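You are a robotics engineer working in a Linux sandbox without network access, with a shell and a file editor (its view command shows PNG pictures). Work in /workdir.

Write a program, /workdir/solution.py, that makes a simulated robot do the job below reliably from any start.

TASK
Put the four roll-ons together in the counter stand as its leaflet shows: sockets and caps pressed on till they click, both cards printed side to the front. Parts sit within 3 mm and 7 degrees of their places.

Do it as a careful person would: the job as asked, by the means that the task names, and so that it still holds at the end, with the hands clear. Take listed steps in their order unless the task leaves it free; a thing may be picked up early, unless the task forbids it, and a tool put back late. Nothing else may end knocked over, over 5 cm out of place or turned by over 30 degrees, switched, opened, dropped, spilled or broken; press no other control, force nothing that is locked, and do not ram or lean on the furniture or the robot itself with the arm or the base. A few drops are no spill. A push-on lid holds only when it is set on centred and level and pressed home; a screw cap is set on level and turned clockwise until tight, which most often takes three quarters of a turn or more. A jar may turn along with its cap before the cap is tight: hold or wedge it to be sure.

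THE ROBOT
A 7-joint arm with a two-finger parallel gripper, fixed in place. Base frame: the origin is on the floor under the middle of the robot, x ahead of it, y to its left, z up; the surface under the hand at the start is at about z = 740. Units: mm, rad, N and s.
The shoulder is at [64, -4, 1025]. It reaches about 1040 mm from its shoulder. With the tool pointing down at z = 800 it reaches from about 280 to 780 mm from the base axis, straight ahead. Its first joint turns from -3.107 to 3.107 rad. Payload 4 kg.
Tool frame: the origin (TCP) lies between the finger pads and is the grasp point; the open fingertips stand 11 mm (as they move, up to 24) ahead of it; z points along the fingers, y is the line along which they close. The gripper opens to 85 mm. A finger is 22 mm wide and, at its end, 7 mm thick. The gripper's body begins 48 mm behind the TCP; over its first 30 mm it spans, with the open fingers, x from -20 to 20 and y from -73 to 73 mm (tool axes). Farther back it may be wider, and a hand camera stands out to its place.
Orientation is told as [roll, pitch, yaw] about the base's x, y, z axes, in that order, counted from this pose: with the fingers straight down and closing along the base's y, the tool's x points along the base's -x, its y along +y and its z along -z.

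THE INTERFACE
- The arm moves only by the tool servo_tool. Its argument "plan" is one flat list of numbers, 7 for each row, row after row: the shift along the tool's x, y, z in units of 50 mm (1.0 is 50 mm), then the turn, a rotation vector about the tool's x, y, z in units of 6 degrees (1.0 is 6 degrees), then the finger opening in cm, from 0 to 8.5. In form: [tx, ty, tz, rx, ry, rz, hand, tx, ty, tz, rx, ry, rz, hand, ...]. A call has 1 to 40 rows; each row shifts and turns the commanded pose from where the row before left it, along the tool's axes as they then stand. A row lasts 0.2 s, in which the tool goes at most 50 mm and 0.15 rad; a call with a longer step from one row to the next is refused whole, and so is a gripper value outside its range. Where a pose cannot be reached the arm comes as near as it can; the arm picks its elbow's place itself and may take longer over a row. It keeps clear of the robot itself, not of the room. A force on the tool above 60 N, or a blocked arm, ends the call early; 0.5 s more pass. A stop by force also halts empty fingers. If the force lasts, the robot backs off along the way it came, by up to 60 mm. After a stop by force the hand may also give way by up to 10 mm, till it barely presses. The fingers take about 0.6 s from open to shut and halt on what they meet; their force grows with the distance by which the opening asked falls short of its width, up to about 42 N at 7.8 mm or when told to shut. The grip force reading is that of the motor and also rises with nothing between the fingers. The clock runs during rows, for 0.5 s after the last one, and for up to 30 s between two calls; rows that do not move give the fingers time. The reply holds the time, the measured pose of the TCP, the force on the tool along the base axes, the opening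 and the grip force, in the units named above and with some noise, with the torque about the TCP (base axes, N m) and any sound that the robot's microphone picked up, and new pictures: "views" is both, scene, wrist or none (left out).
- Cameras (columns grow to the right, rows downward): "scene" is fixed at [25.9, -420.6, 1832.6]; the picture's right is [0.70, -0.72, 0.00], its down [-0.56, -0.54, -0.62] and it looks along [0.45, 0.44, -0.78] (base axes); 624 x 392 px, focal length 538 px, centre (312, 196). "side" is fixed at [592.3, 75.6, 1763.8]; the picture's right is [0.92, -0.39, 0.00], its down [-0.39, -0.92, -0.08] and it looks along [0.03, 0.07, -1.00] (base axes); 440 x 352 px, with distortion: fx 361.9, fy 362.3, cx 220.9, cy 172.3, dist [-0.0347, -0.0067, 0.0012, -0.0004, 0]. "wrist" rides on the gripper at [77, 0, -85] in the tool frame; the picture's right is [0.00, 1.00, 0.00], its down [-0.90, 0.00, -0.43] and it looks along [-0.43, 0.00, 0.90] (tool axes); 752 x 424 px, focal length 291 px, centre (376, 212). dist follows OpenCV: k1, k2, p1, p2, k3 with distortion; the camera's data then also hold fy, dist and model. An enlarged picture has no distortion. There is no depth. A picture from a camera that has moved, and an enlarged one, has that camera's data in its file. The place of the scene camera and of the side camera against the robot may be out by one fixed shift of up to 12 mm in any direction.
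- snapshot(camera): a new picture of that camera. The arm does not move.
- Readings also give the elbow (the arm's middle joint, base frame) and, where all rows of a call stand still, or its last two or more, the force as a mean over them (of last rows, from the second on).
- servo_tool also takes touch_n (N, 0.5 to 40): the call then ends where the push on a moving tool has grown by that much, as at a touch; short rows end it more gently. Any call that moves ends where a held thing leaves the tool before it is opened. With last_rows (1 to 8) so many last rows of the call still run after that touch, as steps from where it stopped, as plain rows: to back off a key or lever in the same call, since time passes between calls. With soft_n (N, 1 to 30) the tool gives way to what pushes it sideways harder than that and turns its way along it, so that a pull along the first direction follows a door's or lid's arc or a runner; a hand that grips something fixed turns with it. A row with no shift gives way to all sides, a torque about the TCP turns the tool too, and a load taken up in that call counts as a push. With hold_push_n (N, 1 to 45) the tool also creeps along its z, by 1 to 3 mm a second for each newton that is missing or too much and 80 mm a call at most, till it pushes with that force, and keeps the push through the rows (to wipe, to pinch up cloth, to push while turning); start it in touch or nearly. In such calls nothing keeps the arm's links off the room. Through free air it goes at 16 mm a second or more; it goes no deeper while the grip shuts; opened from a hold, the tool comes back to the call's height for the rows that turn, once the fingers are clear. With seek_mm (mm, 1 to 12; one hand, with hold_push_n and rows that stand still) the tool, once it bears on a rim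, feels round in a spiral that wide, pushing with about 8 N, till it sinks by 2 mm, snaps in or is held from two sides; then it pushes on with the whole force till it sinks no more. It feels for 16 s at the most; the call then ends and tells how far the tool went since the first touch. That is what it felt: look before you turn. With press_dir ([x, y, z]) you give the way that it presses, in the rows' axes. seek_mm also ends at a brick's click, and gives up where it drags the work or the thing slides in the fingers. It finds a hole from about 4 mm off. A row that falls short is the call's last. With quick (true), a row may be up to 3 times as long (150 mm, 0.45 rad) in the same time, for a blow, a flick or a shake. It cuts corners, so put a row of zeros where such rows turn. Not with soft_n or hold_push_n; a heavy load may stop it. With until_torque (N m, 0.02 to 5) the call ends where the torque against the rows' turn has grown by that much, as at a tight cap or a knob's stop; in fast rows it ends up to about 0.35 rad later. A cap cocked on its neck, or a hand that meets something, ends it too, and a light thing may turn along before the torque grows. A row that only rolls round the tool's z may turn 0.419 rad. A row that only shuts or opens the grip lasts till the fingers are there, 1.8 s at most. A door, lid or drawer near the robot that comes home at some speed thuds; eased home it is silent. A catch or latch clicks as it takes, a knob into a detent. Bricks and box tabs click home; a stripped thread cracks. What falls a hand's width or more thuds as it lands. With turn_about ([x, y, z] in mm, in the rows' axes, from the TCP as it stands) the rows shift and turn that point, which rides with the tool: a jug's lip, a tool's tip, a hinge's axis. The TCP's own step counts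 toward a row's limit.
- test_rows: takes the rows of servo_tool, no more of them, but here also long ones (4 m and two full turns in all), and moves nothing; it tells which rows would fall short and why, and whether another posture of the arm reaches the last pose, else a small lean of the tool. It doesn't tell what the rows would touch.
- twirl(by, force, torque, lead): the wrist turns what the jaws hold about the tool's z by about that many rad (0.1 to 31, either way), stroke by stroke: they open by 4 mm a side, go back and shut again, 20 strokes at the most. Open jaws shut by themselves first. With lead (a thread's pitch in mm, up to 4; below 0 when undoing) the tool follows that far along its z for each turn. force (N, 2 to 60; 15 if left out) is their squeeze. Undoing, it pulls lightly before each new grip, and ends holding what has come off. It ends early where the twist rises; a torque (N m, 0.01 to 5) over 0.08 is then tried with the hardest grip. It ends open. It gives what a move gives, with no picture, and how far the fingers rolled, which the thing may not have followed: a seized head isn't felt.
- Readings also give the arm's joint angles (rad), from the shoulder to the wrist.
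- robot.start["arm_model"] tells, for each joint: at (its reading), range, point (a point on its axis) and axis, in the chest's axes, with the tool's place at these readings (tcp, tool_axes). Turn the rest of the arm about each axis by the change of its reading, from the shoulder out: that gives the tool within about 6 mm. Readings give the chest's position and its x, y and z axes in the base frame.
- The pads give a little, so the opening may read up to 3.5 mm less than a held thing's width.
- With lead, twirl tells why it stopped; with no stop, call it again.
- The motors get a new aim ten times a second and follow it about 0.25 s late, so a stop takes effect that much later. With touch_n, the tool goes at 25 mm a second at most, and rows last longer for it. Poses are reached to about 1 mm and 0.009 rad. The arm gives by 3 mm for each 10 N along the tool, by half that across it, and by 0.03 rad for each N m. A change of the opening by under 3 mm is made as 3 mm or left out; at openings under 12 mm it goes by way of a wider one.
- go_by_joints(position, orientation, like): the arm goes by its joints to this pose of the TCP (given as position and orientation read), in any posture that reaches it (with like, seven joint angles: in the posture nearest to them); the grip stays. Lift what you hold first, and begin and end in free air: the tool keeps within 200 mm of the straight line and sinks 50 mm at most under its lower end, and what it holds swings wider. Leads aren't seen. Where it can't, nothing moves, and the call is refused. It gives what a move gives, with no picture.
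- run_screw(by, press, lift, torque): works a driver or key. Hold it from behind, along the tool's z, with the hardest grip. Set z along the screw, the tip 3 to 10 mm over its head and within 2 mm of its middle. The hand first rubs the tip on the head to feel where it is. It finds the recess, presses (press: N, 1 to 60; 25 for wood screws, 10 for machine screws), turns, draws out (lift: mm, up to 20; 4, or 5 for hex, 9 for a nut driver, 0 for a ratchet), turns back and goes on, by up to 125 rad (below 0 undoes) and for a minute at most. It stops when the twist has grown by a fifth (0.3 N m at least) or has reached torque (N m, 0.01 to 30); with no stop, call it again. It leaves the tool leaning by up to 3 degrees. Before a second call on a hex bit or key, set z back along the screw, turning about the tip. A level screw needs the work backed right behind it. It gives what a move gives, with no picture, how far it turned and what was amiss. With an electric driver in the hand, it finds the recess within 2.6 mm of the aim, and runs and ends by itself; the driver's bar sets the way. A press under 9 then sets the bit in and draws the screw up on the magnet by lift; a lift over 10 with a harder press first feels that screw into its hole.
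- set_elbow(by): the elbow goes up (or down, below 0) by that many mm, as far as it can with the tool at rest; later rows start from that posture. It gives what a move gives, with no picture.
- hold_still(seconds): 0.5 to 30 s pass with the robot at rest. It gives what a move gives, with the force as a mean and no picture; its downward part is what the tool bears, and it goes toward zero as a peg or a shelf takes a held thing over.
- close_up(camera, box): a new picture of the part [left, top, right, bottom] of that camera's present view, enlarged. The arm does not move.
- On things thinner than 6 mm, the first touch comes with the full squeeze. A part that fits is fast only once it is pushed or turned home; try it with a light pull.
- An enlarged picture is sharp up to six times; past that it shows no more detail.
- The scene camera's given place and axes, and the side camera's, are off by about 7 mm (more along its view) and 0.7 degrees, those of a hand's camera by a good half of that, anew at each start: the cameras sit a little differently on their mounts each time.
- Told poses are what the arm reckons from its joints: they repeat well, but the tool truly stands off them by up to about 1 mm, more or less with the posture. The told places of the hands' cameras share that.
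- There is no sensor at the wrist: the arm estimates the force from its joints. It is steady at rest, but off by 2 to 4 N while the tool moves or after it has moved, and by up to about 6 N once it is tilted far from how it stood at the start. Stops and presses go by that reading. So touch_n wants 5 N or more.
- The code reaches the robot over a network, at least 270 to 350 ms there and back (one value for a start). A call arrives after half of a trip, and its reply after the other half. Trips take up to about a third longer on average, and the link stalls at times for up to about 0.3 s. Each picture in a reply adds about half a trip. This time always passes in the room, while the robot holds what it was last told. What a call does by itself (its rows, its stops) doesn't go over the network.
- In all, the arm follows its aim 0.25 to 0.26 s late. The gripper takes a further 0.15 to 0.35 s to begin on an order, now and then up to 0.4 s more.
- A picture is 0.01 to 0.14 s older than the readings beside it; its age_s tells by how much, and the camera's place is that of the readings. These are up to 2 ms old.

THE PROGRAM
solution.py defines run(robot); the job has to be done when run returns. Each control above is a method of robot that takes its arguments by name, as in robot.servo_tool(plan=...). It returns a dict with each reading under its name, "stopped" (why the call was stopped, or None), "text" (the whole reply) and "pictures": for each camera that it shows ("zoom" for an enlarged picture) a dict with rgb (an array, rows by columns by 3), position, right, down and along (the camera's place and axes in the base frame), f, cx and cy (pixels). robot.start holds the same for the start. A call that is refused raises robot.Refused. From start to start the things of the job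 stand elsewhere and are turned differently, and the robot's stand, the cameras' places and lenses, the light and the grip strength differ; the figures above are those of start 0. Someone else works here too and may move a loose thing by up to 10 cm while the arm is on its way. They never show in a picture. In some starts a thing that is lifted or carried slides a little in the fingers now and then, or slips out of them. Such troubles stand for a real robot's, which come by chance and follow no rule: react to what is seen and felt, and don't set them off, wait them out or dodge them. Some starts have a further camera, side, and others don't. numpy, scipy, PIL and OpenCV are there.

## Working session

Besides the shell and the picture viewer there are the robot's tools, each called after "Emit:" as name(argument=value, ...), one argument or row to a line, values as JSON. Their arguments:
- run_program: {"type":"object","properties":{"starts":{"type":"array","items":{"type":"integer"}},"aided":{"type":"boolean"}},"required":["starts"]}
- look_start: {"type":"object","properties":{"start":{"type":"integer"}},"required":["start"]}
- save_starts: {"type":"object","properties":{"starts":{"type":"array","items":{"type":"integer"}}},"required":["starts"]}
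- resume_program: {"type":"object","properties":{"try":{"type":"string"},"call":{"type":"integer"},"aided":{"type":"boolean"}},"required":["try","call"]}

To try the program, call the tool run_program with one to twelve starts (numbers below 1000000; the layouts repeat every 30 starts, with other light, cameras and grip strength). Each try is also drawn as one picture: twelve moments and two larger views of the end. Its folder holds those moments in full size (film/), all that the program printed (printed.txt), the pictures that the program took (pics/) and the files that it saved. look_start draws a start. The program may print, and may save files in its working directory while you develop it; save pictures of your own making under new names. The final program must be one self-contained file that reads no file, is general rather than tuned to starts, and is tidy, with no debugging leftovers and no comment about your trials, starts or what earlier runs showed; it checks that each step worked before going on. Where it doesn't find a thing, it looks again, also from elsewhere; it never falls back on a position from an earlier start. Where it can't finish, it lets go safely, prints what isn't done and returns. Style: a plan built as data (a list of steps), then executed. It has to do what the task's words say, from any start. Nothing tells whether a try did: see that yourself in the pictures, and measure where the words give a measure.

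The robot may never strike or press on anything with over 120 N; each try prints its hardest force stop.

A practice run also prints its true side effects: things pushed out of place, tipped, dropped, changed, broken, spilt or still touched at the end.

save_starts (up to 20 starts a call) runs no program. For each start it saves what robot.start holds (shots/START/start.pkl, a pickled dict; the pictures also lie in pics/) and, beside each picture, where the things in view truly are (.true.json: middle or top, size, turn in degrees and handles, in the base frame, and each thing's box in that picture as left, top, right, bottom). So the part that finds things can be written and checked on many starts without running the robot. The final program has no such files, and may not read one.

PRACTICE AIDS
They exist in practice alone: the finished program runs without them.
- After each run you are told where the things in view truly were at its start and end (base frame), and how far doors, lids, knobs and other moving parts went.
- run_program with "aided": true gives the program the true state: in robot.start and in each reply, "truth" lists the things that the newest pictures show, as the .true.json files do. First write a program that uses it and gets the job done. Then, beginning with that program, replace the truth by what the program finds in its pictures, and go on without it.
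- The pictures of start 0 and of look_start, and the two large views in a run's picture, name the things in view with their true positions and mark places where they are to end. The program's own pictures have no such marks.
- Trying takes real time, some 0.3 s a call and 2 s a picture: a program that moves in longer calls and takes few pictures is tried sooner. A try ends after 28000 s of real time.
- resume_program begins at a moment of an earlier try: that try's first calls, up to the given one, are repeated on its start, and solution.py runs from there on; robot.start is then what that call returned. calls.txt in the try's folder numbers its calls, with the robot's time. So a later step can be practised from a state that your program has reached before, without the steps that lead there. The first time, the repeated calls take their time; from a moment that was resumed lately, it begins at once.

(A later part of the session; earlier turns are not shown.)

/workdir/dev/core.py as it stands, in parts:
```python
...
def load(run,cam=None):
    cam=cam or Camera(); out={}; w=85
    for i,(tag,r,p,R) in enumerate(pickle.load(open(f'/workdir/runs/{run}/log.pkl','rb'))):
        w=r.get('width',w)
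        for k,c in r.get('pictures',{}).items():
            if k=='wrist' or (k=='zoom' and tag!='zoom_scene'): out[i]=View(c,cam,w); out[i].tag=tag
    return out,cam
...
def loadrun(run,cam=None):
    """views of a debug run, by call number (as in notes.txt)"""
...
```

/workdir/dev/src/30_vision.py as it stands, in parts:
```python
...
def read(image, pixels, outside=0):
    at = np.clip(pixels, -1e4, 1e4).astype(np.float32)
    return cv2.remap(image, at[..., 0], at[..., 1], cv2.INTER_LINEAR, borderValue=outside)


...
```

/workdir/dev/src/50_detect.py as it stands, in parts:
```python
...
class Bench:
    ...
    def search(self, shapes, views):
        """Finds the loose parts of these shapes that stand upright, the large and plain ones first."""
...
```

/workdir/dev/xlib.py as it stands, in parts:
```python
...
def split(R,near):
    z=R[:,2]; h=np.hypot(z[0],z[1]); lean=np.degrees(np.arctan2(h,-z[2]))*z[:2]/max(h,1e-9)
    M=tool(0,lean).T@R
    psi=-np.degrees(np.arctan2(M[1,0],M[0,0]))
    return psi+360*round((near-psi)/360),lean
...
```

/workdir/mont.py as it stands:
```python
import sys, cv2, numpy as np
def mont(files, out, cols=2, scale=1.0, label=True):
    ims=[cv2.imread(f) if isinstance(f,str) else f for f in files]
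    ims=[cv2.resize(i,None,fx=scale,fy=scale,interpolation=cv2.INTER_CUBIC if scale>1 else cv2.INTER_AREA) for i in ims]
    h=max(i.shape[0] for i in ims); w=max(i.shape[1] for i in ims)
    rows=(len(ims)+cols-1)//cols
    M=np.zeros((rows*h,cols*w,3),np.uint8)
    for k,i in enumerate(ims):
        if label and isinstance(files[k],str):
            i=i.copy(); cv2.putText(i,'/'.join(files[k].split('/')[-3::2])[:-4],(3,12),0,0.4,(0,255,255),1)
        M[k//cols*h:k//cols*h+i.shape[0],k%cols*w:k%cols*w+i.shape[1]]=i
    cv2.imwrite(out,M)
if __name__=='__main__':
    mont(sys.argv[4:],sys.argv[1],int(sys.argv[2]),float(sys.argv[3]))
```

```bash
cd /workdir; python3 - <<'E'
import glob,re
for f in sorted(glob.glob('runs/0[12]*/notes.txt')):
    L=open(f).read().split('\n'); step=''
    for i,l in enumerate(L):
        if '====' in l: step=l.split('====')[1]
        if re.search(r' press 28',l) and 'socket' in step:
            seated=[x for x in L[i:i+6] if 'seated' in x][:1]
            print(f[5:17],step, '|',L[i-2][10:60],'|',L[i-1][5:],'|',l[5:],'|',seated[0][5:50] if seated else '')
E
sed -n '/bottle 2/,/socket 1/p' runs/016_start6/notes.txt | grep -E "====|seated|gap|!!" | cut -c1-150
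```

```text
014_start0/n  socket 2 | 0.6 159 [ 0.1  0.  -0.2] [0.1 0.1 0. ] | gap 0.9 [-0.3 -0.3] | press 28 ['snap'] -0.5 | seated 0.97 178 [ 0.2 -0.2 -0.2] [0. 0. 0.]
014_start0/n  socket 3 | 0.61 159 [ 0.2  0.  -0.3] [0.  0.1 0. ] | gap 1.0 [ 0.1 -0.1] | press 28 ['snap'] -0.1 | seated 0.97 178 [ 0.7 -0.4  0.1] [ 0.  0. -0.
014_start0/n  socket 1 | 0.62 160 [ 0.1  0.  -0.1] [0.  0.1 0. ] | gap 0.7 [0.4 0.2] | press 28 ['snap'] -0.7 | seated 0.81 178 [ 2.5  0.6 -0.2] [0. 0. 0.]
014_start0/n  socket 4 | 0.53 159 [ 0.  -0.  -0.1] [-0.1  0.1 -0. ] | gap 0.8 [0.1 0.1] | press 28 ['snap'] -0.8 | seated 0.84 178 [ 1.   0.3 -0.3] [0. 0. 0.]
016_start2/n  socket 2 | 0.68 160 [ 0.  -0.  -0.1] [0.  0.1 0. ] | gap 1.1 [-0.5 -0.9] | press 28 ['snap'] -0.4 | seated 0.87 179 [ 0.1 -0.1  0.1] [0. 0. 0.]
016_start2/n  socket 3 | 0.57 167 [ 0.1  0.  -0.1] [0.1 0.1 0. ] | gap 1.1 [-0.2  0.1] | press 28 ['snap'] -0.1 | seated 0.82 180 [0.9 0.6 0.2] [ 0.  0. -0.]
016_start2/n  socket 1 | 0.66 160 [0. 0. 0.] [ 0.1 -0.1  0. ] | gap 1.2 [ 0.4 -0.5] | press 28 ['snap'] -0.5 | seated 0.88 179 [ 1.  -0.2  0.2] [0. 0. 0.]
016_start2/n  socket 4 | 0.69 139 [ 0.1 -0.  -0.2] [-0.   0.1  0. ] | gap 1.0 [ 0.9 -0.4] | press 28 ['snap'] -2.4 | seated 0.91 172 [0.9 1.  0.1] [0. 0. 0.]
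016_start5/n  socket 2 | 0.58 166 [ 0.1 -0.  -0.2] [0.  0.2 0. ] | gap 1.6 [ 0.6 -0.5] | press 28 ['snap'] -1.1 | seated 0.84 178 [ 1.4 -0.7  0.6] [0. 0. 0.]
016_start5/n  socket 3 | 0.59 162 [ 0.2 -0.  -0.3] [-0.1  0.1  0. ] | gap 1.9 [ 0.2 -0.3] | press 28 [] 0.1 | seated 0.68 176 [2.  0.2 1.8] [0. 0. 0.]
016_start5/n  socket 1 | 0.67 147 [-1.2 -0.  -0.2] [ 0.9 -0.1 -0.2] | gap 1.5 [1.  0.6] | press 28 ['snap'] -3.1 | seated 0.92 171 [1.1 1.3 0.4] [0. 0. 0.]
016_start5/n  socket 4 | 0.54 161 [ 0.  -0.  -0.1] [-0.   0.2  0. ] | gap 1.0 [ 0.3 -0.2] | press 28 ['snap'] -2.2 | seated 0.75 178 [ 0.7 -0.   0.1] [ 0.  0. -0.
016_start6/n  socket 2 | 0.54 159 [ 0.1  0.  -0.1] [ 0.2  0.2 -0. ] | gap 1.5 [-0.3  0.2] | press 28 ['snap'] -0.3 | seated 0.79 177 [ 0.4 -0.   0.5] [ 0.  0. -0.
016_start6/n  socket 3 | 0.56 157 [ 0.1 -0.  -0.1] [-0.  0.  0.] | gap 2.0 [-0.2  0.5] | press 28 [] 1.1 | seated 0.77 177 [1.  0.6 1.8] [0. 0. 0.]
016_start6/n  socket 1 | 0.56 160 [ 1.  -0.   0.3] [ 0.  -3.2  0. ] | gap -0.1 [ 0.7 -0.1] | press 28 ['snap'] -1.4 | seated 0.86 180 [-0.1  0.4 -0. ] [0. 0. 0.]
016_start6/n  socket 4 | 0.72 172 [ 0.1 -0.  -0.2] [-0.1  0.4 -0. ] | gap 1.3 [0.4 0.2] | press 28 ['snap'] -0.0 | seated 0.9 191 [ 0.9 -0.6  0.3] [0. 0. 0.]
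017_start1/n  socket 2 | 0.62 159 [ 0.   0.  -0.1] [0.1 0.1 0. ] | gap 1.1 [ 0.  -0.2] | press 28 ['snap'] -0.2 | seated 0.89 179 [ 0.5 -0.   0.5] [ 0.  0. -0.
017_start1/n  socket 1 | 0.55 159 [ 0.1 -0.  -0.1] [-0.   0.1  0. ] | gap 1.2 [-0.   0.5] | press 28 ['snap'] -0.3 | seated 0.85 178 [0.  0.6 0.5] [0. 0. 0.]
017_start1/n  socket 4 | 0.51 159 [ 0.  0. -0.] [-0.  0. -0.] | gap 1.1 [0.2 0.2] | press 28 ['snap'] -0.5 | seated 0.85 178 [0.4 0.5 0.2] [ 0.  0. -0.]
017_start11/  socket 2 | 0.58 162 [ 0.1 -0.  -0.2] [-0.1  0.1 -0. ] | gap 1.2 [0.2 0.3] | press 28 ['snap'] -0.6 | seated 0.88 178 [ 0.5 -0.   0.1] [0. 0. 0.]
017_start11/  socket 3 | 0.57 162 [ 0.1  0.  -0.2] [0.2 0.2 0. ] | gap 1.0 [0.2 0.2] | press 28 ['snap'] -1.7 | seated 0.89 178 [0.7 0.7 0.2] [0. 0. 0.]
017_start11/  socket 1 | 0.58 162 [ 0.1 -0.  -0.2] [0.  0.1 0. ] | gap 1.1 [0.2 0.3] | press 28 ['snap'] -0.6 | seated 0.88 178 [1.6 0.5 0.5] [0. 0. 0.]
017_start11/  socket 4 | 0.52 162 [ 0.   0.  -0.1] [0. 0. 0.] | gap 1.2 [0.  0.3] | press 28 ['snap'] -2.1 | seated 0.89 178 [ 0.3 -0.   0.1] [0. 0. 0.]
017_start12/  socket 2 | 0.62 159 [ 0.1 -0.  -0.2] [-0.1  0.1 -0. ] | gap 1.1 [0.2 0.1] | press 28 ['snap'] -1.5 | seated 0.82 177 [-1.3  1.2  0.2] [0. 0. 0.]
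017_start12/  socket 3 | 0.68 158 [ 0.2  0.  -0.2] [-0.   0.2 -0. ] | gap 1.2 [ 0.4 -0.4] | press 28 ['snap'] -1.5 | seated 0.96 176 [ 0.9 -0.2  0.5] [ 0.  0. -0.
017_start12/  socket 1 | 0.63 160 [ 0.1  0.  -0.1] [0.  0.1 0. ] | gap 1.2 [-0.1  0.3] | press 28 ['snap'] -1.7 | seated 0.82 177 [ 0.  -0.2  0.3] [0. 0. 0.]
017_start12/  socket 4 | 0.84 135 [-0.  0.  0.] [ 0.  0. -0.] | gap 0.9 [0.8 0. ] | press 28 ['snap'] -4.0 | seated 0.95 155 [0.2 0.2 0.2] [ 0.  0. -0.]
017_start4/n  socket 2 | 0.63 158 [ 0.1  0.  -0.1] [0.2 0.1 0. ] | gap 0.8 [0.2 0.3] | press 28 ['snap'] -1.3 | seated 0.87 178 [0.3 0.1 0. ] [ 0.  0. -0.]
017_start4/n  socket 3 | 0.76 158 [ 0.2 -0.  -0.2] [-0.   0.2 -0. ] | gap 1.0 [-0.  -0.3] | press 28 ['snap'] -2.1 | seated 0.95 177 [-1.2 -0.  -0.1] [0. 0. 0.]
017_start4/n  socket 1 | 0.65 159 [ 0.1  0.  -0.2] [0.  0.1 0. ] | gap 0.9 [0.3 0.3] | press 28 ['snap'] -2.1 | seated 0.85 179 [ 0.6  0.3 -0.1] [ 0.  0. -0.
017_start4/n  socket 4 | 0.67 159 [ 0.1  0.  -0.1] [0.  0.1 0. ] | gap 0.8 [-0.3 -0.1] | press 28 ['snap'] -1.7 | seated 0.81 178 [ 0.8 -0.2 -0.2] [0. 0. 0.]
017_start8/n  socket 2 | 0.54 158 [ 0.  -0.  -0.1] [0.  0.1 0. ] | gap 1.3 [0.1 0. ] | press 28 ['snap'] -0.1 | seated 0.86 177 [0.6 0.2 0.3] [0. 0. 0.]
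017_start8/n  socket 3 | 0.67 158 [ 0.1 -0.  -0.1] [-0.1  0.1 -0. ] | gap 1.5 [ 0.6 -0.5] | press 28 ['snap'] -0.7 | seated 0.88 176 [ 0.7 -0.6  0.2] [ 0.  0. -0.
017_start8/n  socket 1 | 0.55 157 [ 0.  -0.  -0.1] [-0.   0.1  0. ] | gap 1.2 [0.5 0.3] | press 28 ['snap'] -0.4 | seated 0.88 177 [0.9 1.  0.1] [ 0.  0. -0.]
017_start8/n  socket 4 | 0.67 157 [ 0.2  0.  -0.3] [-0.1  0.2 -0. ] | gap 1.4 [ 0.4 -0.8] | press 28 ['snap'] 0.2 | seated 0.95 177 [-0.  -0.6  0.4] [ 0.  0. -0.
019_start4/n  socket 2 0 | 0.66 159 [-0.3 -0.3  0.4] [-0.2 -0.1  0. ] | gap 0.9 [-0.3 -0.1] | press 28 ['snap'] -2.2 | seated 0.97 177 [-1.5  1.6 -0. ] [ 0.  0. -0.
019_start4/n  socket 3 0 | 0.73 158 [-0.  -0.5  0.4] [-0. -0.  0.] | gap 0.7 [-0.5  0.5] | press 28 ['snap'] -2.0 | seated 0.95 178 [0.3 1.  0. ] [ 0.  0. -0.]
019_start4/n  socket 1 0 | 0.65 158 [0.2 0.1 0.3] [ 0.1 -0.1  0. ] | gap 0.8 [ 0.5 -0.1] | press 28 ['snap'] -2.4 | seated 0.87 179 [-1.3  0.7 -0.1] [0. 0. 0.]
019_start4/n  socket 4 0 | 0.63 158 [-0.2  0.   0.1] [-0. -0. -0.] | gap 0.9 [-0.2 -0.1] | press 28 ['snap'] -2.2 | seated 0.8 179 [-0.9  0.6 -0.1] [0. 0. 0.]
020_start1/n  socket 2 0 | 0.64 160 [-0.2  0.   0.3] [ 0.1 -0.1  0. ] | gap 1.1 [ 0.1 -0.2] | press 28 ['snap'] -0.4 | seated 0.89 179 [ 0.4 -0.1  0.2] [0. 0. 0.]
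020_start1/n  socket 3 0 | 0.55 159 [-0.  -0.1  0.3] [ 0.1 -0.1  0. ] | gap 1.0 [-0.1  0.8] | press 28 ['snap'] -0.3 | seated 0.84 178 [0.1 0.8 0.3] [0. 0. 0.]
020_start1/n  socket 1 0 | 0.58 156 [-0.2 -0.5  0.2] [ 0.2 -0.1  0. ] | gap 1.1 [0.7 0.5] | press 28 ['snap'] -0.2 | seated 0.83 179 [0.4 0.5 0.2] [ 0.  0. -0.]
020_start1/n  socket 4 0 | 0.5 159 [-0.4  0.1  0.4] [-0.1 -0.1  0. ] | gap 1.2 [0.7 0.4] | press 28 ['snap'] 0.1 | seated 0.85 179 [ 1.  -0.   0.2] [0. 0. 0.]
020_start10/  socket 2 0 | 0.71 160 [ 0.3 -0.   0.2] [-0.1 -0.  -0. ] | gap 1.0 [0.4 0.1] | press 28 ['snap'] -0.3 | seated 0.95 177 [ 0.5 -0.5 -0.2] [ 0.  0. -0.
020_start10/  socket 3 0 | 0.67 158 [-1.3  0.1 -0.1] [-0.1 -0.2 -0. ] | gap 0.9 [0.2 0.4] | press 28 ['snap'] -0.6 | seated 0.79 177 [ 0.8  0.2 -0.3] [0. 0. 0.]
020_start10/  socket 1 0 | 0.65 159 [-0.7  0.6  0.3] [-0.  -0.2  0. ] | gap 0.8 [1.  0.8] | press 28 ['snap'] -0.6 | seated 0.8 177 [ 2.5  0.1 -0.1] [0. 0. 0.]
020_start10/  socket 4 0 | 0.7 159 [-1.4  0.2  0.4] [ 0.2 -0.2  0. ] | gap 0.8 [0.4 0.1] | press 28 ['snap'] -0.6 | seated 0.82 177 [ 1.5  0.  -0.2] [0. 0. 0.]
020_start8/n  socket 2 0 | 0.66 157 [ 0.8 -0.2 -0.1] [ 0.1 -0.1  0. ] | gap 1.5 [0.3 0.1] | press 28 ['snap'] -0.2 | seated 0.81 178 [1.3 0.6 0.5] [0. 0. 0.]
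020_start8/n  socket 3 0 | 0.65 157 [ 0.7 -0.4 -0.1] [-0.2 -0.1  0. ] | gap 1.1 [0.2 0. ] | press 28 ['snap'] -0.0 | seated 0.79 177 [ 1.3 -0.   0.4] [ 0.  0. -0.
020_start8/n  socket 1 0 | 0.66 156 [-0.3 -0.1 -0.5] [-0.1  0.   0. ] | gap 1.3 [0.4 0.1] | press 28 ['snap'] 0.1 | seated 0.95 177 [ 1.2 -0.1  0.1] [ 0.  0. -0.
020_start8/n  socket 4 0 | 0.68 157 [ 0.4  0.  -0.4] [-0.1  0.   0. ] | gap 1.5 [ 0.4 -0.4] | press 28 ['snap'] 0.2 | seated 0.93 177 [1.4 0.4 0.3] [ 0.  0. -0.]
023_start19/  socket 2 0 | 0.56 159 [-1.1 -0.3  0.2] [ 0.2 -0.1 -0. ] | gap 0.9 [-0.   0.8] | press 28 ['snap'] -1.2 | seated 0.86 177 [ 0.4  0.3 -0.2] [ 0.  0. -0.
023_start19/  socket 3 0 | 0.62 159 [-0.8 -0.   0.6] [ 0.1 -0.2 -0. ] | gap 1.1 [-0.1 -0. ] | press 28 ['snap'] -2.4 | seated 0.87 178 [ 0.3  0.  -0.3] [ 0.  0. -0.
023_start19/  socket 1 1 | 0.63 158 [-1.4  0.2  0.5] [ 0.1  1.9 -0. ] | gap 1.0 [-0.4  1. ] | press 28 [] -1.7 | 
  41 ==== bottle 2
  54 gap 0.3 [ 0. -0.]
  57 seated 0.83 185 [ 0.3 -0.   0.2] [0. 0. 0.]
  57 ==== bottle 3
  70 gap 0.1 [-1.   0.4]
  73 seated 0.8 126 [-0.9  0.5 -0.2] [0. 0. 0.]
  73 ==== bottle 1
 106 gap 0.6 [0.5 0.3]
 109 seated 0.87 201 [0.6 0.  0.4] [0. 0. 0.]
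 109 ==== bottle 4
 123 gap 0.2 [-0.7  0.7]
 126 seated 0.92 181 [-0.3  0.4  0.2] [0. 0. 0.]
 126 ==== socket 2
 139 gap 1.5 [-0.3  0.2]
 144 seated 0.79 177 [ 0.4 -0.   0.5] [ 0.  0. -0.]
 144 ==== socket 3
 157 gap 2.0 [-0.2  0.5]
 164 seated 0.77 177 [1.  0.6 1.8] [0. 0. 0.]
 164 ==== socket 1
```

```bash
cd /workdir; python3 - <<'E'
import pickle,glob
for run,a,b in (('016_start5',150,163),('016_start6',152,165),('016_start6',135,143)):
  L=pickle.load(open(f'runs/{run}/calls.pkl','rb')); print(run)
  for i in range(a,b):
    n,kw,r=L[i]
    if n=='servo_tool': print(i+1,{k:(v if k!='plan' else len(v)//7) for k,v in kw.items() if k!='press_dir'}, r.get('position'),r.get('orientation'),r.get('ft_force'),r.get('moment'),r.get('width'),r.get('heard'), (r.get('stopped') or '')[:20])
E
ls runs/016_start5/pics | grep png | tr '\n' ' ' | cut -c1-2000; echo; ls runs/016_start6/pics | grep png | tr '\n' ' ' | cut -c1-2000
```

```text
016_start5
151 {'plan': 14} [613.9, 0.8, 870.1] [0.002, 0.0, 1.577] [0.5, 0.4, 0.3] [-0.12, 0.09, 0.09] 30.5 None 
154 {'plan': 4} [613.3, -0.6, 854.1] [0.001, 0.0, 1.576] [-0.2, 0.7, 0.1] [-0.17, 0.02, 0.18] 30.5 None 
155 {'plan': 8, 'touch_n': 6} [614.4, -0.7, 843.4] [0.002, 0.0, 1.578] [-0.4, 0.3, 0.2] [-0.22, -0.06, 0.19] 30.5 None stopped in row 7: th
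156 {'plan': 4, 'hold_push_n': 28} [616.1, -1.3, 841.6] [-0.005, 0.003, 1.576] [-5.7, -1.4, 25.1] [-0.16, 0.28, 0.07] 30.5 None 
157 {'plan': 4, 'hold_push_n': 34} [619.7, -0.0, 840.7] [-0.025, 0.004, 1.576] [-3.3, -0.3, 31.5] [-0.14, -0.05, -0.11] 30.7 None 
158 {'plan': 4, 'hold_push_n': 40} [616.5, -0.1, 831.3] [-0.005, 0.002, 1.576] [-4.6, -0.5, 26.1] [-0.11, 0.28, 0.14] 30.5 None 
159 {'plan': 1} [617.4, -0.7, 830.8] [-0.002, 0.002, 1.576] [0.0, -0.4, -0.3] [0.0, 0.02, 0.15] 40.8 None 
160 {'plan': 6} [614.5, -0.4, 845.9] [-0.002, 0.002, 1.576] [-0.6, 0.4, -1.2] [0.0, 0.08, 0.01] 40.8 None 
161 {'plan': 4} [616.1, -0.5, 863.2] [-0.004, 0.002, 1.576] [-0.1, -0.9, -1.1] [0.21, -0.02, -0.14] 40.8 None 
163 {'plan': 1} [616.0, -0.5, 863.0] [-0.002, 0.002, 1.576] [0.0, -0.9, -1.4] [0.2, -0.01, -0.14] 46.8 None 
016_start6
153 {'plan': 15} [649.9, 194.8, 868.2] [-0.002, -0.014, 2.266] [0.6, -1.6, 2.2] [0.2, 0.08, -0.02] 30.4 None 
156 {'plan': 4} [650.1, 195.2, 854.0] [-0.002, -0.014, 2.266] [0.0, -1.0, 1.7] [0.18, 0.05, -0.01] 30.4 None 
157 {'plan': 8, 'touch_n': 6} [650.0, 195.7, 842.9] [-0.002, -0.014, 2.266] [-2.4, -1.0, 0.5] [0.15, -0.2, 0.02] 30.4 None stopped in row 7: th
158 {'plan': 4, 'hold_push_n': 28} [650.8, 195.8, 842.0] [-0.003, -0.011, 2.265] [-8.3, -3.6, 25.6] [-0.07, 0.29, -0.02] 30.4 None 
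159 {'plan': 4, 'hold_push_n': 34} [651.6, 196.0, 842.0] [-0.005, -0.009, 2.264] [-10.9, -4.4, 34.0] [-0.17, 0.35, -0.01] 30.4 None 
160 {'plan': 4, 'hold_push_n': 40} [652.0, 196.2, 841.9] [-0.007, -0.007, 2.264] [-12.2, -5.7, 39.5] [-0.2, 0.39, -0.02] 30.4 None 
161 {'plan': 1} [651.8, 196.7, 842.5] [0.001, -0.009, 2.264] [0.0, -2.9, 1.7] [0.36, 0.05, -0.04] 40.0 None 
162 {'plan': 6} [650.0, 195.5, 844.6] [-0.003, -0.014, 2.264] [-0.2, -1.0, 1.1] [0.12, 0.03, -0.01] 40.0 None 
163 {'plan': 5} [651.0, 196.4, 874.0] [-0.003, -0.014, 2.264] [0.5, -2.2, -0.4] [0.39, 0.15, -0.05] 40.0 None 
165 {'plan': 1} [650.9, 196.4, 873.8] [-0.003, -0.014, 2.264] [0.4, -2.1, -0.1] [0.38, 0.15, -0.05] 46.0 None 
016_start6
138 {'plan': 4} [660.3, 141.5, 856.3] [0.003, -0.002, 2.527] [2.1, -0.7, 1.9] [0.0, 0.32, -0.06] 30.4 None 
139 {'plan': 8, 'touch_n': 6} [660.2, 142.0, 844.5] [0.003, -0.002, 2.527] [-1.5, -4.7, 1.3] [0.54, -0.2, -0.07] 30.4 None stopped in row 7: th
140 {'plan': 4, 'hold_push_n': 28} [661.2, 142.6, 842.7] [0.0, 0.005, 2.527] [-6.4, -4.8, 24.6] [0.19, 0.26, 0.04] 30.4 snap 
141 {'plan': 1} [661.6, 142.5, 841.9] [0.0, 0.005, 2.527] [-0.2, -1.4, 2.1] [0.13, -0.02, 0.0] 40.3 None 
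142 {'plan': 6} [660.4, 142.0, 857.8] [0.0, -0.002, 2.527] [-0.5, -0.3, -0.9] [0.03, -0.09, 0.0] 40.3 None 
143 {'plan': 4} [661.4, 142.3, 874.5] [0.0, -0.002, 2.527] [-0.8, -0.8, 0.8] [0.03, -0.07, 0.15] 40.3 None 
000_scene.png 000_side.png 000_wrist.png 005_wrist.png 007_wrist.png 010_wrist.png 012_wrist.png 015_wrist.png 017_wrist.png 020_wrist.png 023_wrist.png 024_zoom.png 027_wrist.png 028_zoom.png 031_wrist.png 032_zoom.png 036_wrist.png 037_zoom.png 043_zoom.png 046_wrist.png 047_zoom.png 053_zoom.png 057_wrist.png 058_zoom.png 065_wrist.png 067_wrist.png 070_wrist.png 073_wrist.png 075_wrist.png 078_wrist.png 082_wrist.png 083_zoom.png 088_zoom.png 091_wrist.png 092_zoom.png 098_zoom.png 101_wrist.png 102_zoom.png 107_zoom.png 110_wrist.png 111_zoom.png 117_zoom.png 120_wrist.png 121_zoom.png 126_zoom.png 129_wrist.png 130_zoom.png 135_zoom.png 139_wrist.png 140_zoom.png 145_zoom.png 147_wrist.png 148_zoom.png 154_zoom.png 157_wrist.png 158_zoom.png 163_zoom.png 165_wrist.png 166_zoom.png 174_zoom.png 178_wrist.png 179_zoom.png 183_zoom.png 185_wrist.png 186_zoom.png 196_zoom.png 201_wrist.png 202_zoom.png 206_zoom.png 208_wrist.png 209_zoom.png 217_zoom.png 224_wrist.png 226_wrist.png 228_wrist.png 230_wrist.png 232_wrist.png 234_wrist.png 238_wrist.png 239_zoom.png 243_zoom.png 245_wrist.png 246_zoom.png 254_zoom.png 257_wrist.png 258_zoom.png 262_zoom.png 265_wrist.png 266_zoom.png 271_zoom.png 

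000_scene.png 000_side.png 000_wrist.png 005_wrist.png 007_wrist.png 010_wrist.png 012_wrist.png 015_wrist.png 017_wrist.png 020_wrist.png 023_wrist.png 024_zoom.png 027_wrist.png 028_zoom.png 031_wrist.png 032_zoom.png 037_wrist.png 038_zoom.png 043_zoom.png 046_wrist.png 047_zoom.png 053_zoom.png 057_wrist.png 058_zoom.png 063_zoom.png 066_wrist.png 067_zoom.png 073_zoom.png 077_wrist.png 078_zoom.png 083_zoom.png 086_wrist.png 087_zoom.png 093_zoom.png 096_wrist.png 097_zoom.png 105_wrist.png 107_wrist.png 110_wrist.png 112_wrist.png 114_wrist.png 117_wrist.png 121_wrist.png 122_zoom.png 126_zoom.png 129_wrist.png 130_zoom.png 135_zoom.png 140_wrist.png 141_zoom.png 146_zoom.png 148_wrist.png 149_zoom.png 155_zoom.png 158_wrist.png 159_zoom.png 164_zoom.png 166_wrist.png 167_zoom.png 175_zoom.png 178_wrist.png 179_zoom.png 184_zoom.png 186_wrist.png 187_zoom.png 197_zoom.png 200_wrist.png 201_zoom.png 206_zoom.png 213_wrist.png 215_wrist.png 217_wrist.png 219_wrist.png 221_wrist.png 224_wrist.png 227_wrist.png 228_zoom.png 233_zoom.png 235_wrist.png 236_zoom.png 245_zoom.png 248_wrist.png 249_zoom.png 253_zoom.png 255_wrist.png 256_zoom.png 264_zoom.png 267_wrist.png 268_zoom.png 272_zoom.png 275_wrist.png 276_zoom.png 281_zoom.png 284_wrist.png 285_zoom.png 290_zoom.png 292_wrist.png 293_zoom.png 298_zoom.png 
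```

```bash
cd /workdir; python3 mont.py v/a.png 3 0.7 runs/016_start6/pics/{155_zoom,159_zoom,164_zoom}.png runs/016_start5/pics/{154_zoom,158_zoom,163_zoom}.png; ls runs/023_start19/pics | grep png | tail -12;  sed -n '/socket 3/,/ball 1/p' runs/016_start6/notes.txt | cut -c1-150 | grep -E "====|gap|press|seated|TROUB"; sed -n '/cap 2/,$p' runs/016_start6/notes.txt | cut -c1-150 | grep -E "====|gap|press|seated|TROUB"
```

```text
402_zoom.png
406_zoom.png
410_zoom.png
416_zoom.png
419_zoom.png
421_zoom.png
425_wrist.png
426_zoom.png
431_zoom.png
434_wrist.png
435_zoom.png
439_zoom.png
 144 ==== socket 3
 157 gap 2.0 [-0.2  0.5]
 158 press 28 [] 1.1
 159 press 34 [] 1.1
 160 press 40 [] 1.0
 164 seated 0.77 177 [1.  0.6 1.8] [0. 0. 0.]
 164 ==== socket 1
 173 TROUBLE the hand did not get where it was sent (stopped in row 6: the held thing left the tool; the commanded pose is now the measured one)
 202 gap -0.1 [ 0.7 -0.1]
 203 press 28 ['snap'] -1.4
 207 seated 0.86 180 [-0.1  0.4 -0. ] [0. 0. 0.]
 207 ==== socket 4
 220 gap 1.3 [0.4 0.2]
 221 press 28 ['snap'] -0.0
 225 seated 0.9 191 [ 0.9 -0.6  0.3] [0. 0. 0.]
 225 ==== ball 2
 238 gap 6.6 [-0.  -0.2]
 241 seated 0.63 78 [-0.   0.6 -0.5] [ 0.  0. -0.]
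 241 ==== ball 3
 254 gap 6.0 [0.4 0.3]
 257 seated 0.36 78 [ 1.4 -1.6 -0.7] [ 0.  0. -0.]
 257 TROUBLE the ball is not in its seat
    self.check_seated(step, turn)
  File "solution.py", line 1120, in check_seated
```

View /workdir/v/a.png

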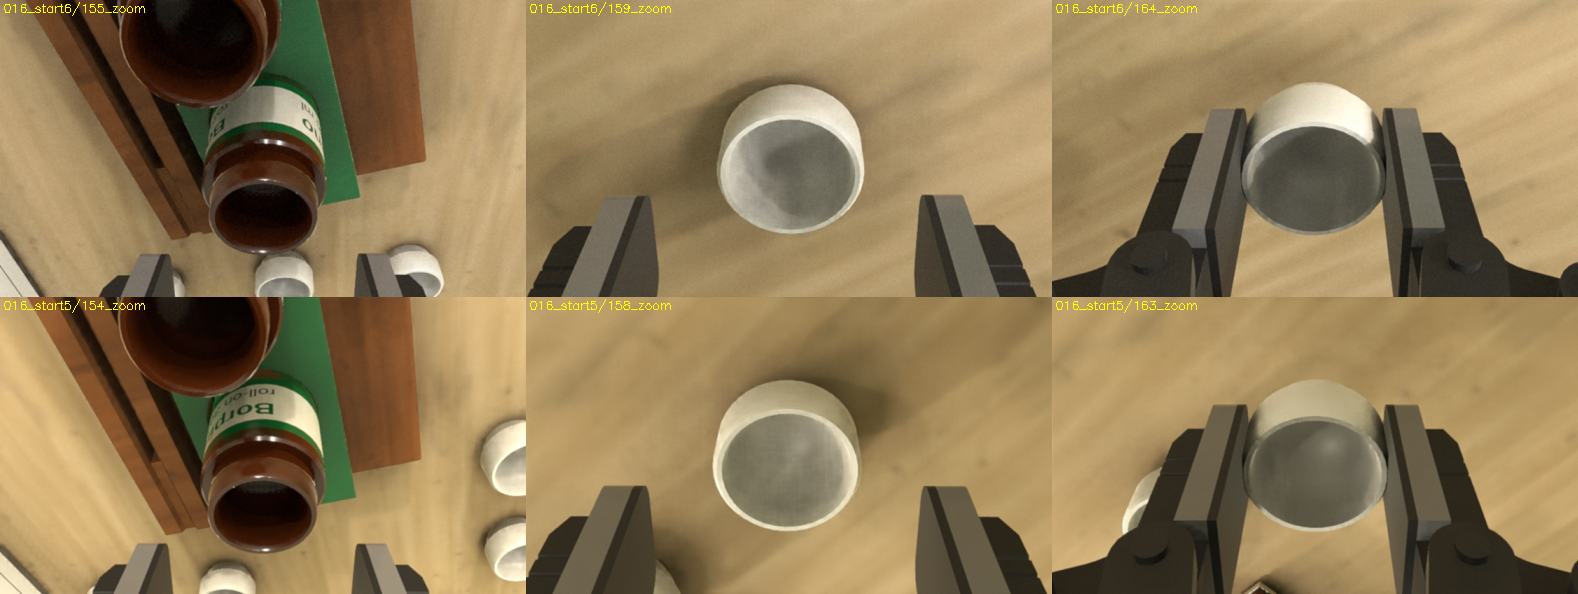

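```bash
cd /workdir; cat dev/core.py dev/prep.py; grep -n "" runs/016_start6/calls.txt | sed -n '150,168p' | cut -c1-150
```

```text
import glob as _g, pickle, sys
def note(*a): print(*a)
for _f in sorted(_g.glob('/workdir/dev/src/*.py')): exec(compile(open(_f).read(),_f,'exec'))
sys.path.insert(0,'/workdir')
from mont import mont
np.set_printoptions(suppress=True,precision=3,linewidth=170)
def load(run,cam=None):
    cam=cam or Camera(); out={}; w=85
    for i,(tag,r,p,R) in enumerate(pickle.load(open(f'/workdir/runs/{run}/log.pkl','rb'))):
        w=r.get('width',w)
        for k,c in r.get('pictures',{}).items():
            if k=='wrist' or (k=='zoom' and tag!='zoom_scene'): out[i]=View(c,cam,w); out[i].tag=tag
    return out,cam
def draw(view,items,reach=None,s=1):
    im=cv2.resize(np.ascontiguousarray(view.rgb[...,::-1]),None,fx=s,fy=s,interpolation=cv2.INTER_CUBIC)
    for shape,pose in items:
        sg=Sighting(view,view.pose,shape,pose,[] if isinstance(shape,Pads) else view.hand); m=match_edges(sg,reach or 1)
        at=view.project(apply(pose,m.points))
        for a,t,w in zip(at,m.targets,m.weight):
            a=((a+.5)*s-.5)*16; t=((t+.5)*s-.5)*16
            if reach and w>0: cv2.line(im,tuple(a.astype(int)),tuple(t.astype(int)),(255,255,0),1,cv2.LINE_AA,4)
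            cv2.circle(im,tuple(a.astype(int)),12,(255,0,255) if w>0 else (0,0,255),-1,cv2.LINE_AA,4)
    return im
import json, os
def loadrun(run,cam=None):
    """views of a debug run, by call number (as in notes.txt)"""
    cam=cam or Camera(); out={}; w=85
    L=pickle.load(open(f'/workdir/runs/{run}/calls.pkl','rb')); files=sorted(_g.glob(f'/workdir/runs/{run}/pics/*.png'))
    files=[f for f in files if not os.path.basename(f).startswith('000')]; k=0
    for i,(n,kw,r) in enumerate(L,1):
        w=r.get('width',w)
        if n in('snapshot','close_up'):
            c=json.load(open(files[k][:-3]+'json')); c['rgb']=cv2.imread(files[k])[...,::-1].copy()
            out[i]=View(c,cam,w); out[i].file=files[k]; k+=1
    return out,cam
"""replays prepare() of a debug run; caches the bench"""
from core import *
import time
def prep(run,fresh=False):
    f=f'/tmp/prep_{run}.pk'
    V,cam=loadrun(run)
    L=pickle.load(open(f'/workdir/runs/{run}/calls.pkl','rb'))
    ks=sorted(V); n=next(i for i,k in enumerate(ks) if V[k].f>320)-1
    views=[V[k] for k in ks[:n]]; close=[V[k] for k in ks[n:n+6]]
    cam.table_colour=table_colour(views[0].rgb)
    if os.path.exists(f) and not fresh:
        cam.mount,level,edges,extents,clutter,loose,stand=pickle.load(open(f,'rb'))
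        b=Bench(); b.foreign=cv2.resize(clutter,GRID.shape[1::-1])>31; b.level,b.edges,b.extents,b.clutter=level,edges,extents,clutter
        sh={s.name:s for s in HANDLING}
        b.loose=[Thing(sh[n],p) for n,p in loose]; b.built['stand']=Thing(STAND,stand)
        return b,V,cam,L
    b=Bench()
    for v in views: b.carve(v)
    place=candidates(STAND,views,b.level)[0][1]
    found=calibrate(cam,place,close[::2]+close[1::2]+views)
    b.built['stand']=Thing(STAND,found.pose); b.level=found.pose[2,3]
    b.take_stock(list(HANDLING),views+close[::2])
    pickle.dump((cam.mount,b.level,b.edges,b.extents,b.clutter,[(t.shape.name,t.pose) for t in b.loose],found.pose),open(f,'wb'))
    return b,V,cam,L
def job_of(b):
    j=Job.__new__(Job); j.bench=b; j.held=None; j.astray={}; return j
150:150 291.6 s servo_tool
151:151 293.6 s servo_tool
152:152 293.9 s close_up
153:153 297.8 s servo_tool
154:154 298.1 s snapshot
155:155 298.6 s close_up
156:156 300.3 s servo_tool
157:157 302.5 s servo_tool
158:158 304.1 s servo_tool
159:159 305.7 s servo_tool
160:160 307.3 s servo_tool
161:161 309.3 s servo_tool
162:162 311.3 s servo_tool
163:163 313.1 s servo_tool
164:164 313.3 s close_up
165:165 315.1 s servo_tool
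166:166 322.4 s servo_tool
167:167 322.6 s snapshot
168:168 323.2 s close_up
```

```bash
cd /workdir/dev; cat > show.py <<'E'
"""show.py cols scale run:call,call ... -> v/a.png"""
from core import *
import subprocess
fs=[]
for a in sys.argv[3:]:
    run,cs=a.split(':'); V,_=loadrun(run)
    for c in cs.split(','):
        k=max(k for k in V if k<=int(c)); fs.append(V[k].file)
subprocess.run(['python3','mont.py','v/a.png',sys.argv[1],sys.argv[2],*fs],cwd='/workdir')
E
python3 show.py 3 0.7 016_start6:144,155,164 016_start5:153,162 023_start19:395; cat ../runs/016_start6/printed.txt | head; ls ../runs/016_start6
```

```text
bottle 1 the bottle is not where it was
socket 1 the hand did not get where it was sent (stopped in row 6: the held thing left the tool; the commanded pose is now the measured one)
ball 3 the ball is not in its seat
EXC Trouble('the hand did not get where it was sent (None)')
calls.pkl
calls.txt
film
film.png
notes.txt
pics
printed.txt
solution.py
```

View /workdir/v/a.png

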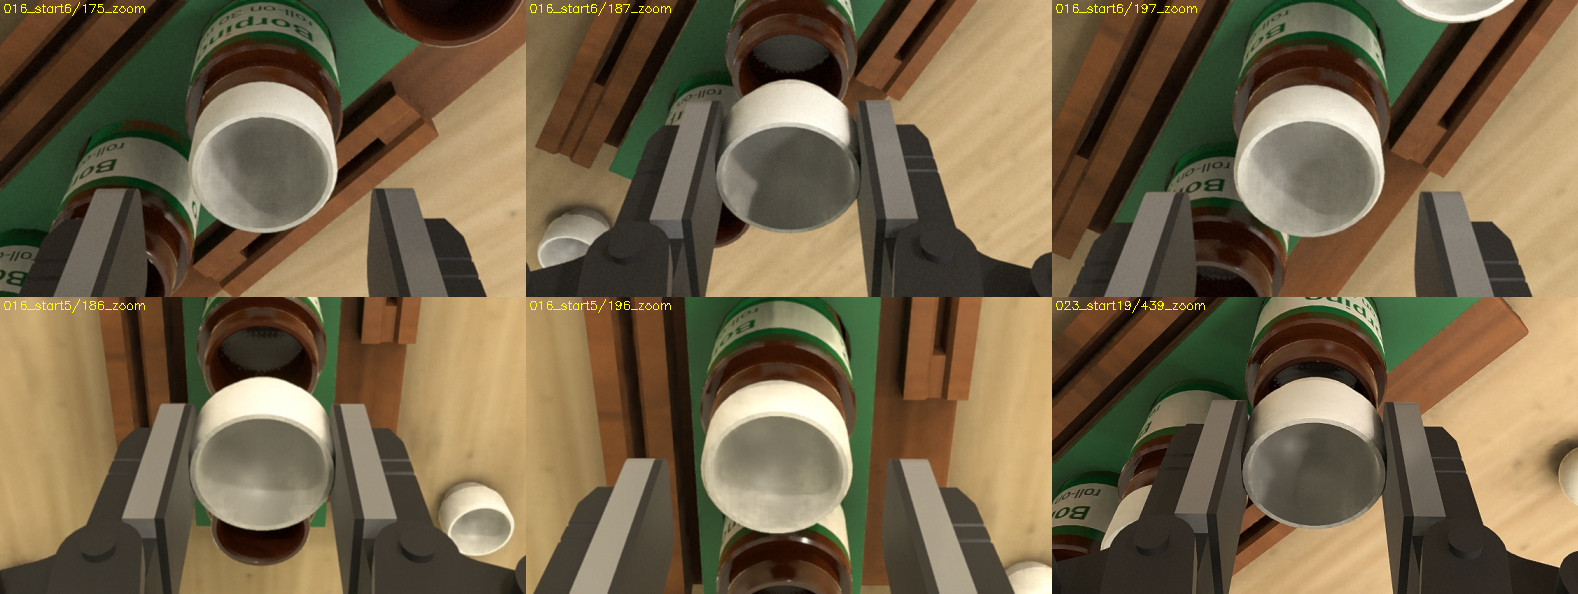

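```bash
cd /workdir; cat > solution.py <<'E'
import numpy as np
from scipy.spatial.transform import Rotation
def run(robot):
    r=robot.start
    R=Rotation.from_euler('xyz',r['orientation']).as_matrix()@np.diag([-1,1,-1.])
    out=np.array([r['position'][0]-60,r['position'][1],0]); out/=np.linalg.norm(out)
    d=np.array([0,0,-1.])-0.3*out; d/=np.linalg.norm(d)
    print(r['position'],r['ft_force'])
    for f in (10,20,28,34):
        r=robot.servo_tool(plan=[0]*28,hold_push_n=f,press_dir=(R.T@d).tolist())
        print(f,r['position'],r['orientation'],r['ft_force'],r['moment'],r.get('heard'))
E
```

```text
(no output)
```

Emit:
resume_program(
  try="016_start6",
  call=157,
)

```text
start 6: the program ran to its end; ended at 309 s after 4 calls; force stops 0; side effects: roll bottle is still touched; roll socket is still touched; picture: runs/024_start6/film.png
truly, at the start (base frame, mm): wooden counter stand middle [654.0, 170.0, 756.0], turned -80.0 degrees; green well plate middle [512.0, 203.0, 748.0], turned -88.0 degrees; green header card middle [654.0, 549.0, 810.0], turned -2.0 degrees; yellow ticket middle [520.0, 552.0, 768.0], turned -2.0 degrees; brown roll-on bottle middle [407.0, 369.0, 772.0], turned -153.0 degrees; white roller ball middle [392.0, -45.0, 752.0], turned 161.0 degrees; brown roll-on bottle middle [552.0, 434.0, 772.0], turned 162.0 degrees; white roller ball middle [724.0, -83.0, 752.0], turned 61.0 degrees; brown roll-on bottle middle [417.0, 296.0, 772.0], turned 54.0 degrees; white roller ball middle [401.0, 30.0, 752.0], turned -35.0 degrees; brown roll-on bottle middle [652.0, 466.0, 772.0], turned -180.0 degrees; white roller ball middle [357.0, -97.0, 752.0], turned -49.0 degrees; white ball socket middle [478.0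, 378.0, 750.0], turned -102.0 degrees; orange cap middle [502.0, -83.0, 760.0], turned -106.0 degrees; white ball socket middle [576.0, 367.0, 750.0], turned -102.0 degrees; orange cap middle [585.0, -113.0, 760.0], turned -73.0 degrees
truly, at the end (base frame, mm): wooden counter stand middle [654.0, 170.0, 756.0], turned -80.0 degrees; green well plate middle [655.0, 169.0, 764.0], turned -80.0 degrees; green header card middle [654.0, 549.0, 810.0], turned -2.0 degrees; yellow ticket middle [520.0, 552.0, 768.0], turned -2.0 degrees; brown roll-on bottle middle [649.0, 196.0, 788.0], turned -158.0 degrees; white roller ball middle [392.0, -45.0, 752.0], turned 161.0 degrees; brown roll-on bottle middle [660.0, 142.0, 788.0], turned 157.0 degrees; white roller ball middle [724.0, -83.0, 752.0], turned 61.0 degrees; brown roll-on bottle middle [669.0, 89.0, 788.0], turned 60.0 degrees; white roller ball middle [401.0, 30.0, 752.0], turned -35.0 degrees; brown roll-on bottle middle [640.0, 249.0, 788.0], turned 175.0 degrees; white roller ball middle [357.0, -97.0, 752.0], turned -49.0 degrees; white ball socket middle [660.0, 142.0, 822.0], turned -106.0 degrees; orange cap middle [502.0, -83.0, 760.0], turned -106.0 degrees; white ball socket middle [649.0, 196.0, 823.0], turned -103.0 degrees; orange cap middle [585.0, -113.0, 760.0], turned -73.0 degrees
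[650.0, 195.4, 842.6] [-2.4, -1.0, 0.5]
10 [649.6, 195.2, 842.2] [-0.01, -0.01, 2.264] [-0.6, -0.7, 11.2] [0.17, 0.09, 0.0] None
20 [649.5, 195.2, 842.2] [-0.016, -0.009, 2.264] [-0.9, -1.1, 19.5] [0.08, 0.21, 0.03] None
28 [649.3, 195.3, 842.0] [-0.023, -0.003, 2.263] [-0.5, -2.7, 29.3] [0.2, 0.26, 0.06] None
34 [649.2, 195.2, 841.9] [-0.028, -0.002, 2.262] [-0.8, -2.9, 36.4] [0.21, 0.29, 0.05] None
```

```bash
cd /workdir; cat > solution.py <<'E'
import numpy as np
from scipy.spatial.transform import Rotation
def run(robot):
    r=robot.start
    def show(t): print(t,r['position'],r['orientation'],r['ft_force'],r['moment'],r['width'],r.get('heard'))
    R=Rotation.from_euler('xyz',r['orientation']).as_matrix()@np.diag([-1,1,-1.])
    out=np.array([r['position'][0]-60,r['position'][1],0]); out/=np.linalg.norm(out)
    d=np.array([0,0,-1.])-0.25*out; d/=np.linalg.norm(d)
    r=robot.servo_tool(plan=[0,0,0,0,0,0,4.0]); show('open')
    r=robot.servo_tool(plan=[0,0,-0.2,0,0,0,4.0]*2+[0,0,0,0,0,0,2.3]*4); show('up')
    r=robot.servo_tool(plan=[0,0,0.06,0,0,0,2.3]*6,touch_n=6); show('touch')
    for f in (15,20,25,30):
        r=robot.servo_tool(plan=[0,0,0,0,0,0,2.3]*4,hold_push_n=f,press_dir=(R.T@d).tolist()); show(f)
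    r=robot.servo_tool(plan=[0,0,-0.2,0,0,0,2.3]*4); show('up')
E
```

```text
(no output)
```

Emit:
resume_program(
  try="016_start6",
  call=157,
)

```text
start 6: the program ran to its end; ended at 316 s after 8 calls; force stops 0; side effects: none; picture: runs/025_start6/film.png
truly, at the start (base frame, mm): wooden counter stand middle [654.0, 170.0, 756.0], turned -80.0 degrees; green well plate middle [512.0, 203.0, 748.0], turned -88.0 degrees; green header card middle [654.0, 549.0, 810.0], turned -2.0 degrees; yellow ticket middle [520.0, 552.0, 768.0], turned -2.0 degrees; brown roll-on bottle middle [407.0, 369.0, 772.0], turned -153.0 degrees; white roller ball middle [392.0, -45.0, 752.0], turned 161.0 degrees; brown roll-on bottle middle [552.0, 434.0, 772.0], turned 162.0 degrees; white roller ball middle [724.0, -83.0, 752.0], turned 61.0 degrees; brown roll-on bottle middle [417.0, 296.0, 772.0], turned 54.0 degrees; white roller ball middle [401.0, 30.0, 752.0], turned -35.0 degrees; brown roll-on bottle middle [652.0, 466.0, 772.0], turned -180.0 degrees; white roller ball middle [357.0, -97.0, 752.0], turned -49.0 degrees; white ball socket middle [478.0, 378.0, 750.0], turned -102.0 degrees; orange cap middle [502.0, -83.0, 760.0], turned -106.0 degrees; white ball socket middle [576.0, 367.0, 750.0], turned -102.0 degrees; orange cap middle [585.0, -113.0, 760.0], turned -73.0 degrees
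truly, at the end (base frame, mm): wooden counter stand middle [654.0, 170.0, 756.0], turned -80.0 degrees; green well plate middle [655.0, 169.0, 764.0], turned -80.0 degrees; green header card middle [654.0, 549.0, 810.0], turned -2.0 degrees; yellow ticket middle [520.0, 552.0, 768.0], turned -2.0 degrees; brown roll-on bottle middle [650.0, 197.0, 788.0], turned -158.0 degrees; white roller ball middle [392.0, -45.0, 752.0], turned 161.0 degrees; brown roll-on bottle middle [660.0, 142.0, 788.0], turned 157.0 degrees; white roller ball middle [724.0, -83.0, 752.0], turned 61.0 degrees; brown roll-on bottle middle [669.0, 89.0, 788.0], turned 60.0 degrees; white roller ball middle [401.0, 30.0, 752.0], turned -35.0 degrees; brown roll-on bottle middle [640.0, 249.0, 788.0], turned 175.0 degrees; white roller ball middle [357.0, -97.0, 752.0], turned -49.0 degrees; white ball socket middle [660.0, 142.0, 822.0], turned -106.0 degrees; orange cap middle [502.0, -83.0, 760.0], turned -106.0 degrees; white ball socket middle [650.0, 197.0, 822.0], turned -102.0 degrees; orange cap middle [585.0, -113.0, 760.0], turned -73.0 degrees
open [650.0, 195.3, 842.4] [-0.001, -0.014, 2.265] [-2.2, -1.3, -0.3] [0.17, -0.22, 0.03] 40.0 None
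up [650.0, 195.7, 862.1] [-0.001, -0.014, 2.265] [0.1, -0.8, -1.1] [0.04, 0.04, 0.02] 23.1 None
touch [650.7, 195.7, 857.5] [-0.001, -0.014, 2.265] [0.3, -0.2, 3.6] [-0.03, 0.11, 0.04] 23.1 None
15 [650.2, 195.4, 857.0] [-0.012, -0.01, 2.266] [1.8, -1.2, 13.6] [0.12, 0.23, 0.04] 23.7 None
20 [649.0, 194.9, 855.5] [-0.01, -0.003, 2.264] [-0.4, -4.1, 20.3] [0.31, 0.33, -0.11] 24.7 snap
25 [648.9, 194.6, 855.8] [-0.016, -0.005, 2.262] [-1.7, -2.1, 23.7] [-0.13, 0.36, 0.09] 21.6 None
30 [648.7, 194.5, 855.6] [-0.021, -0.005, 2.26] [-2.1, -2.1, 31.1] [-0.14, 0.36, 0.09] 22.1 None
up [644.0, 193.5, 869.3] [-0.003, -0.014, 2.262] [0.7, 0.9, 0.0] [-0.22, 0.1, -0.07] 23.9 None
```

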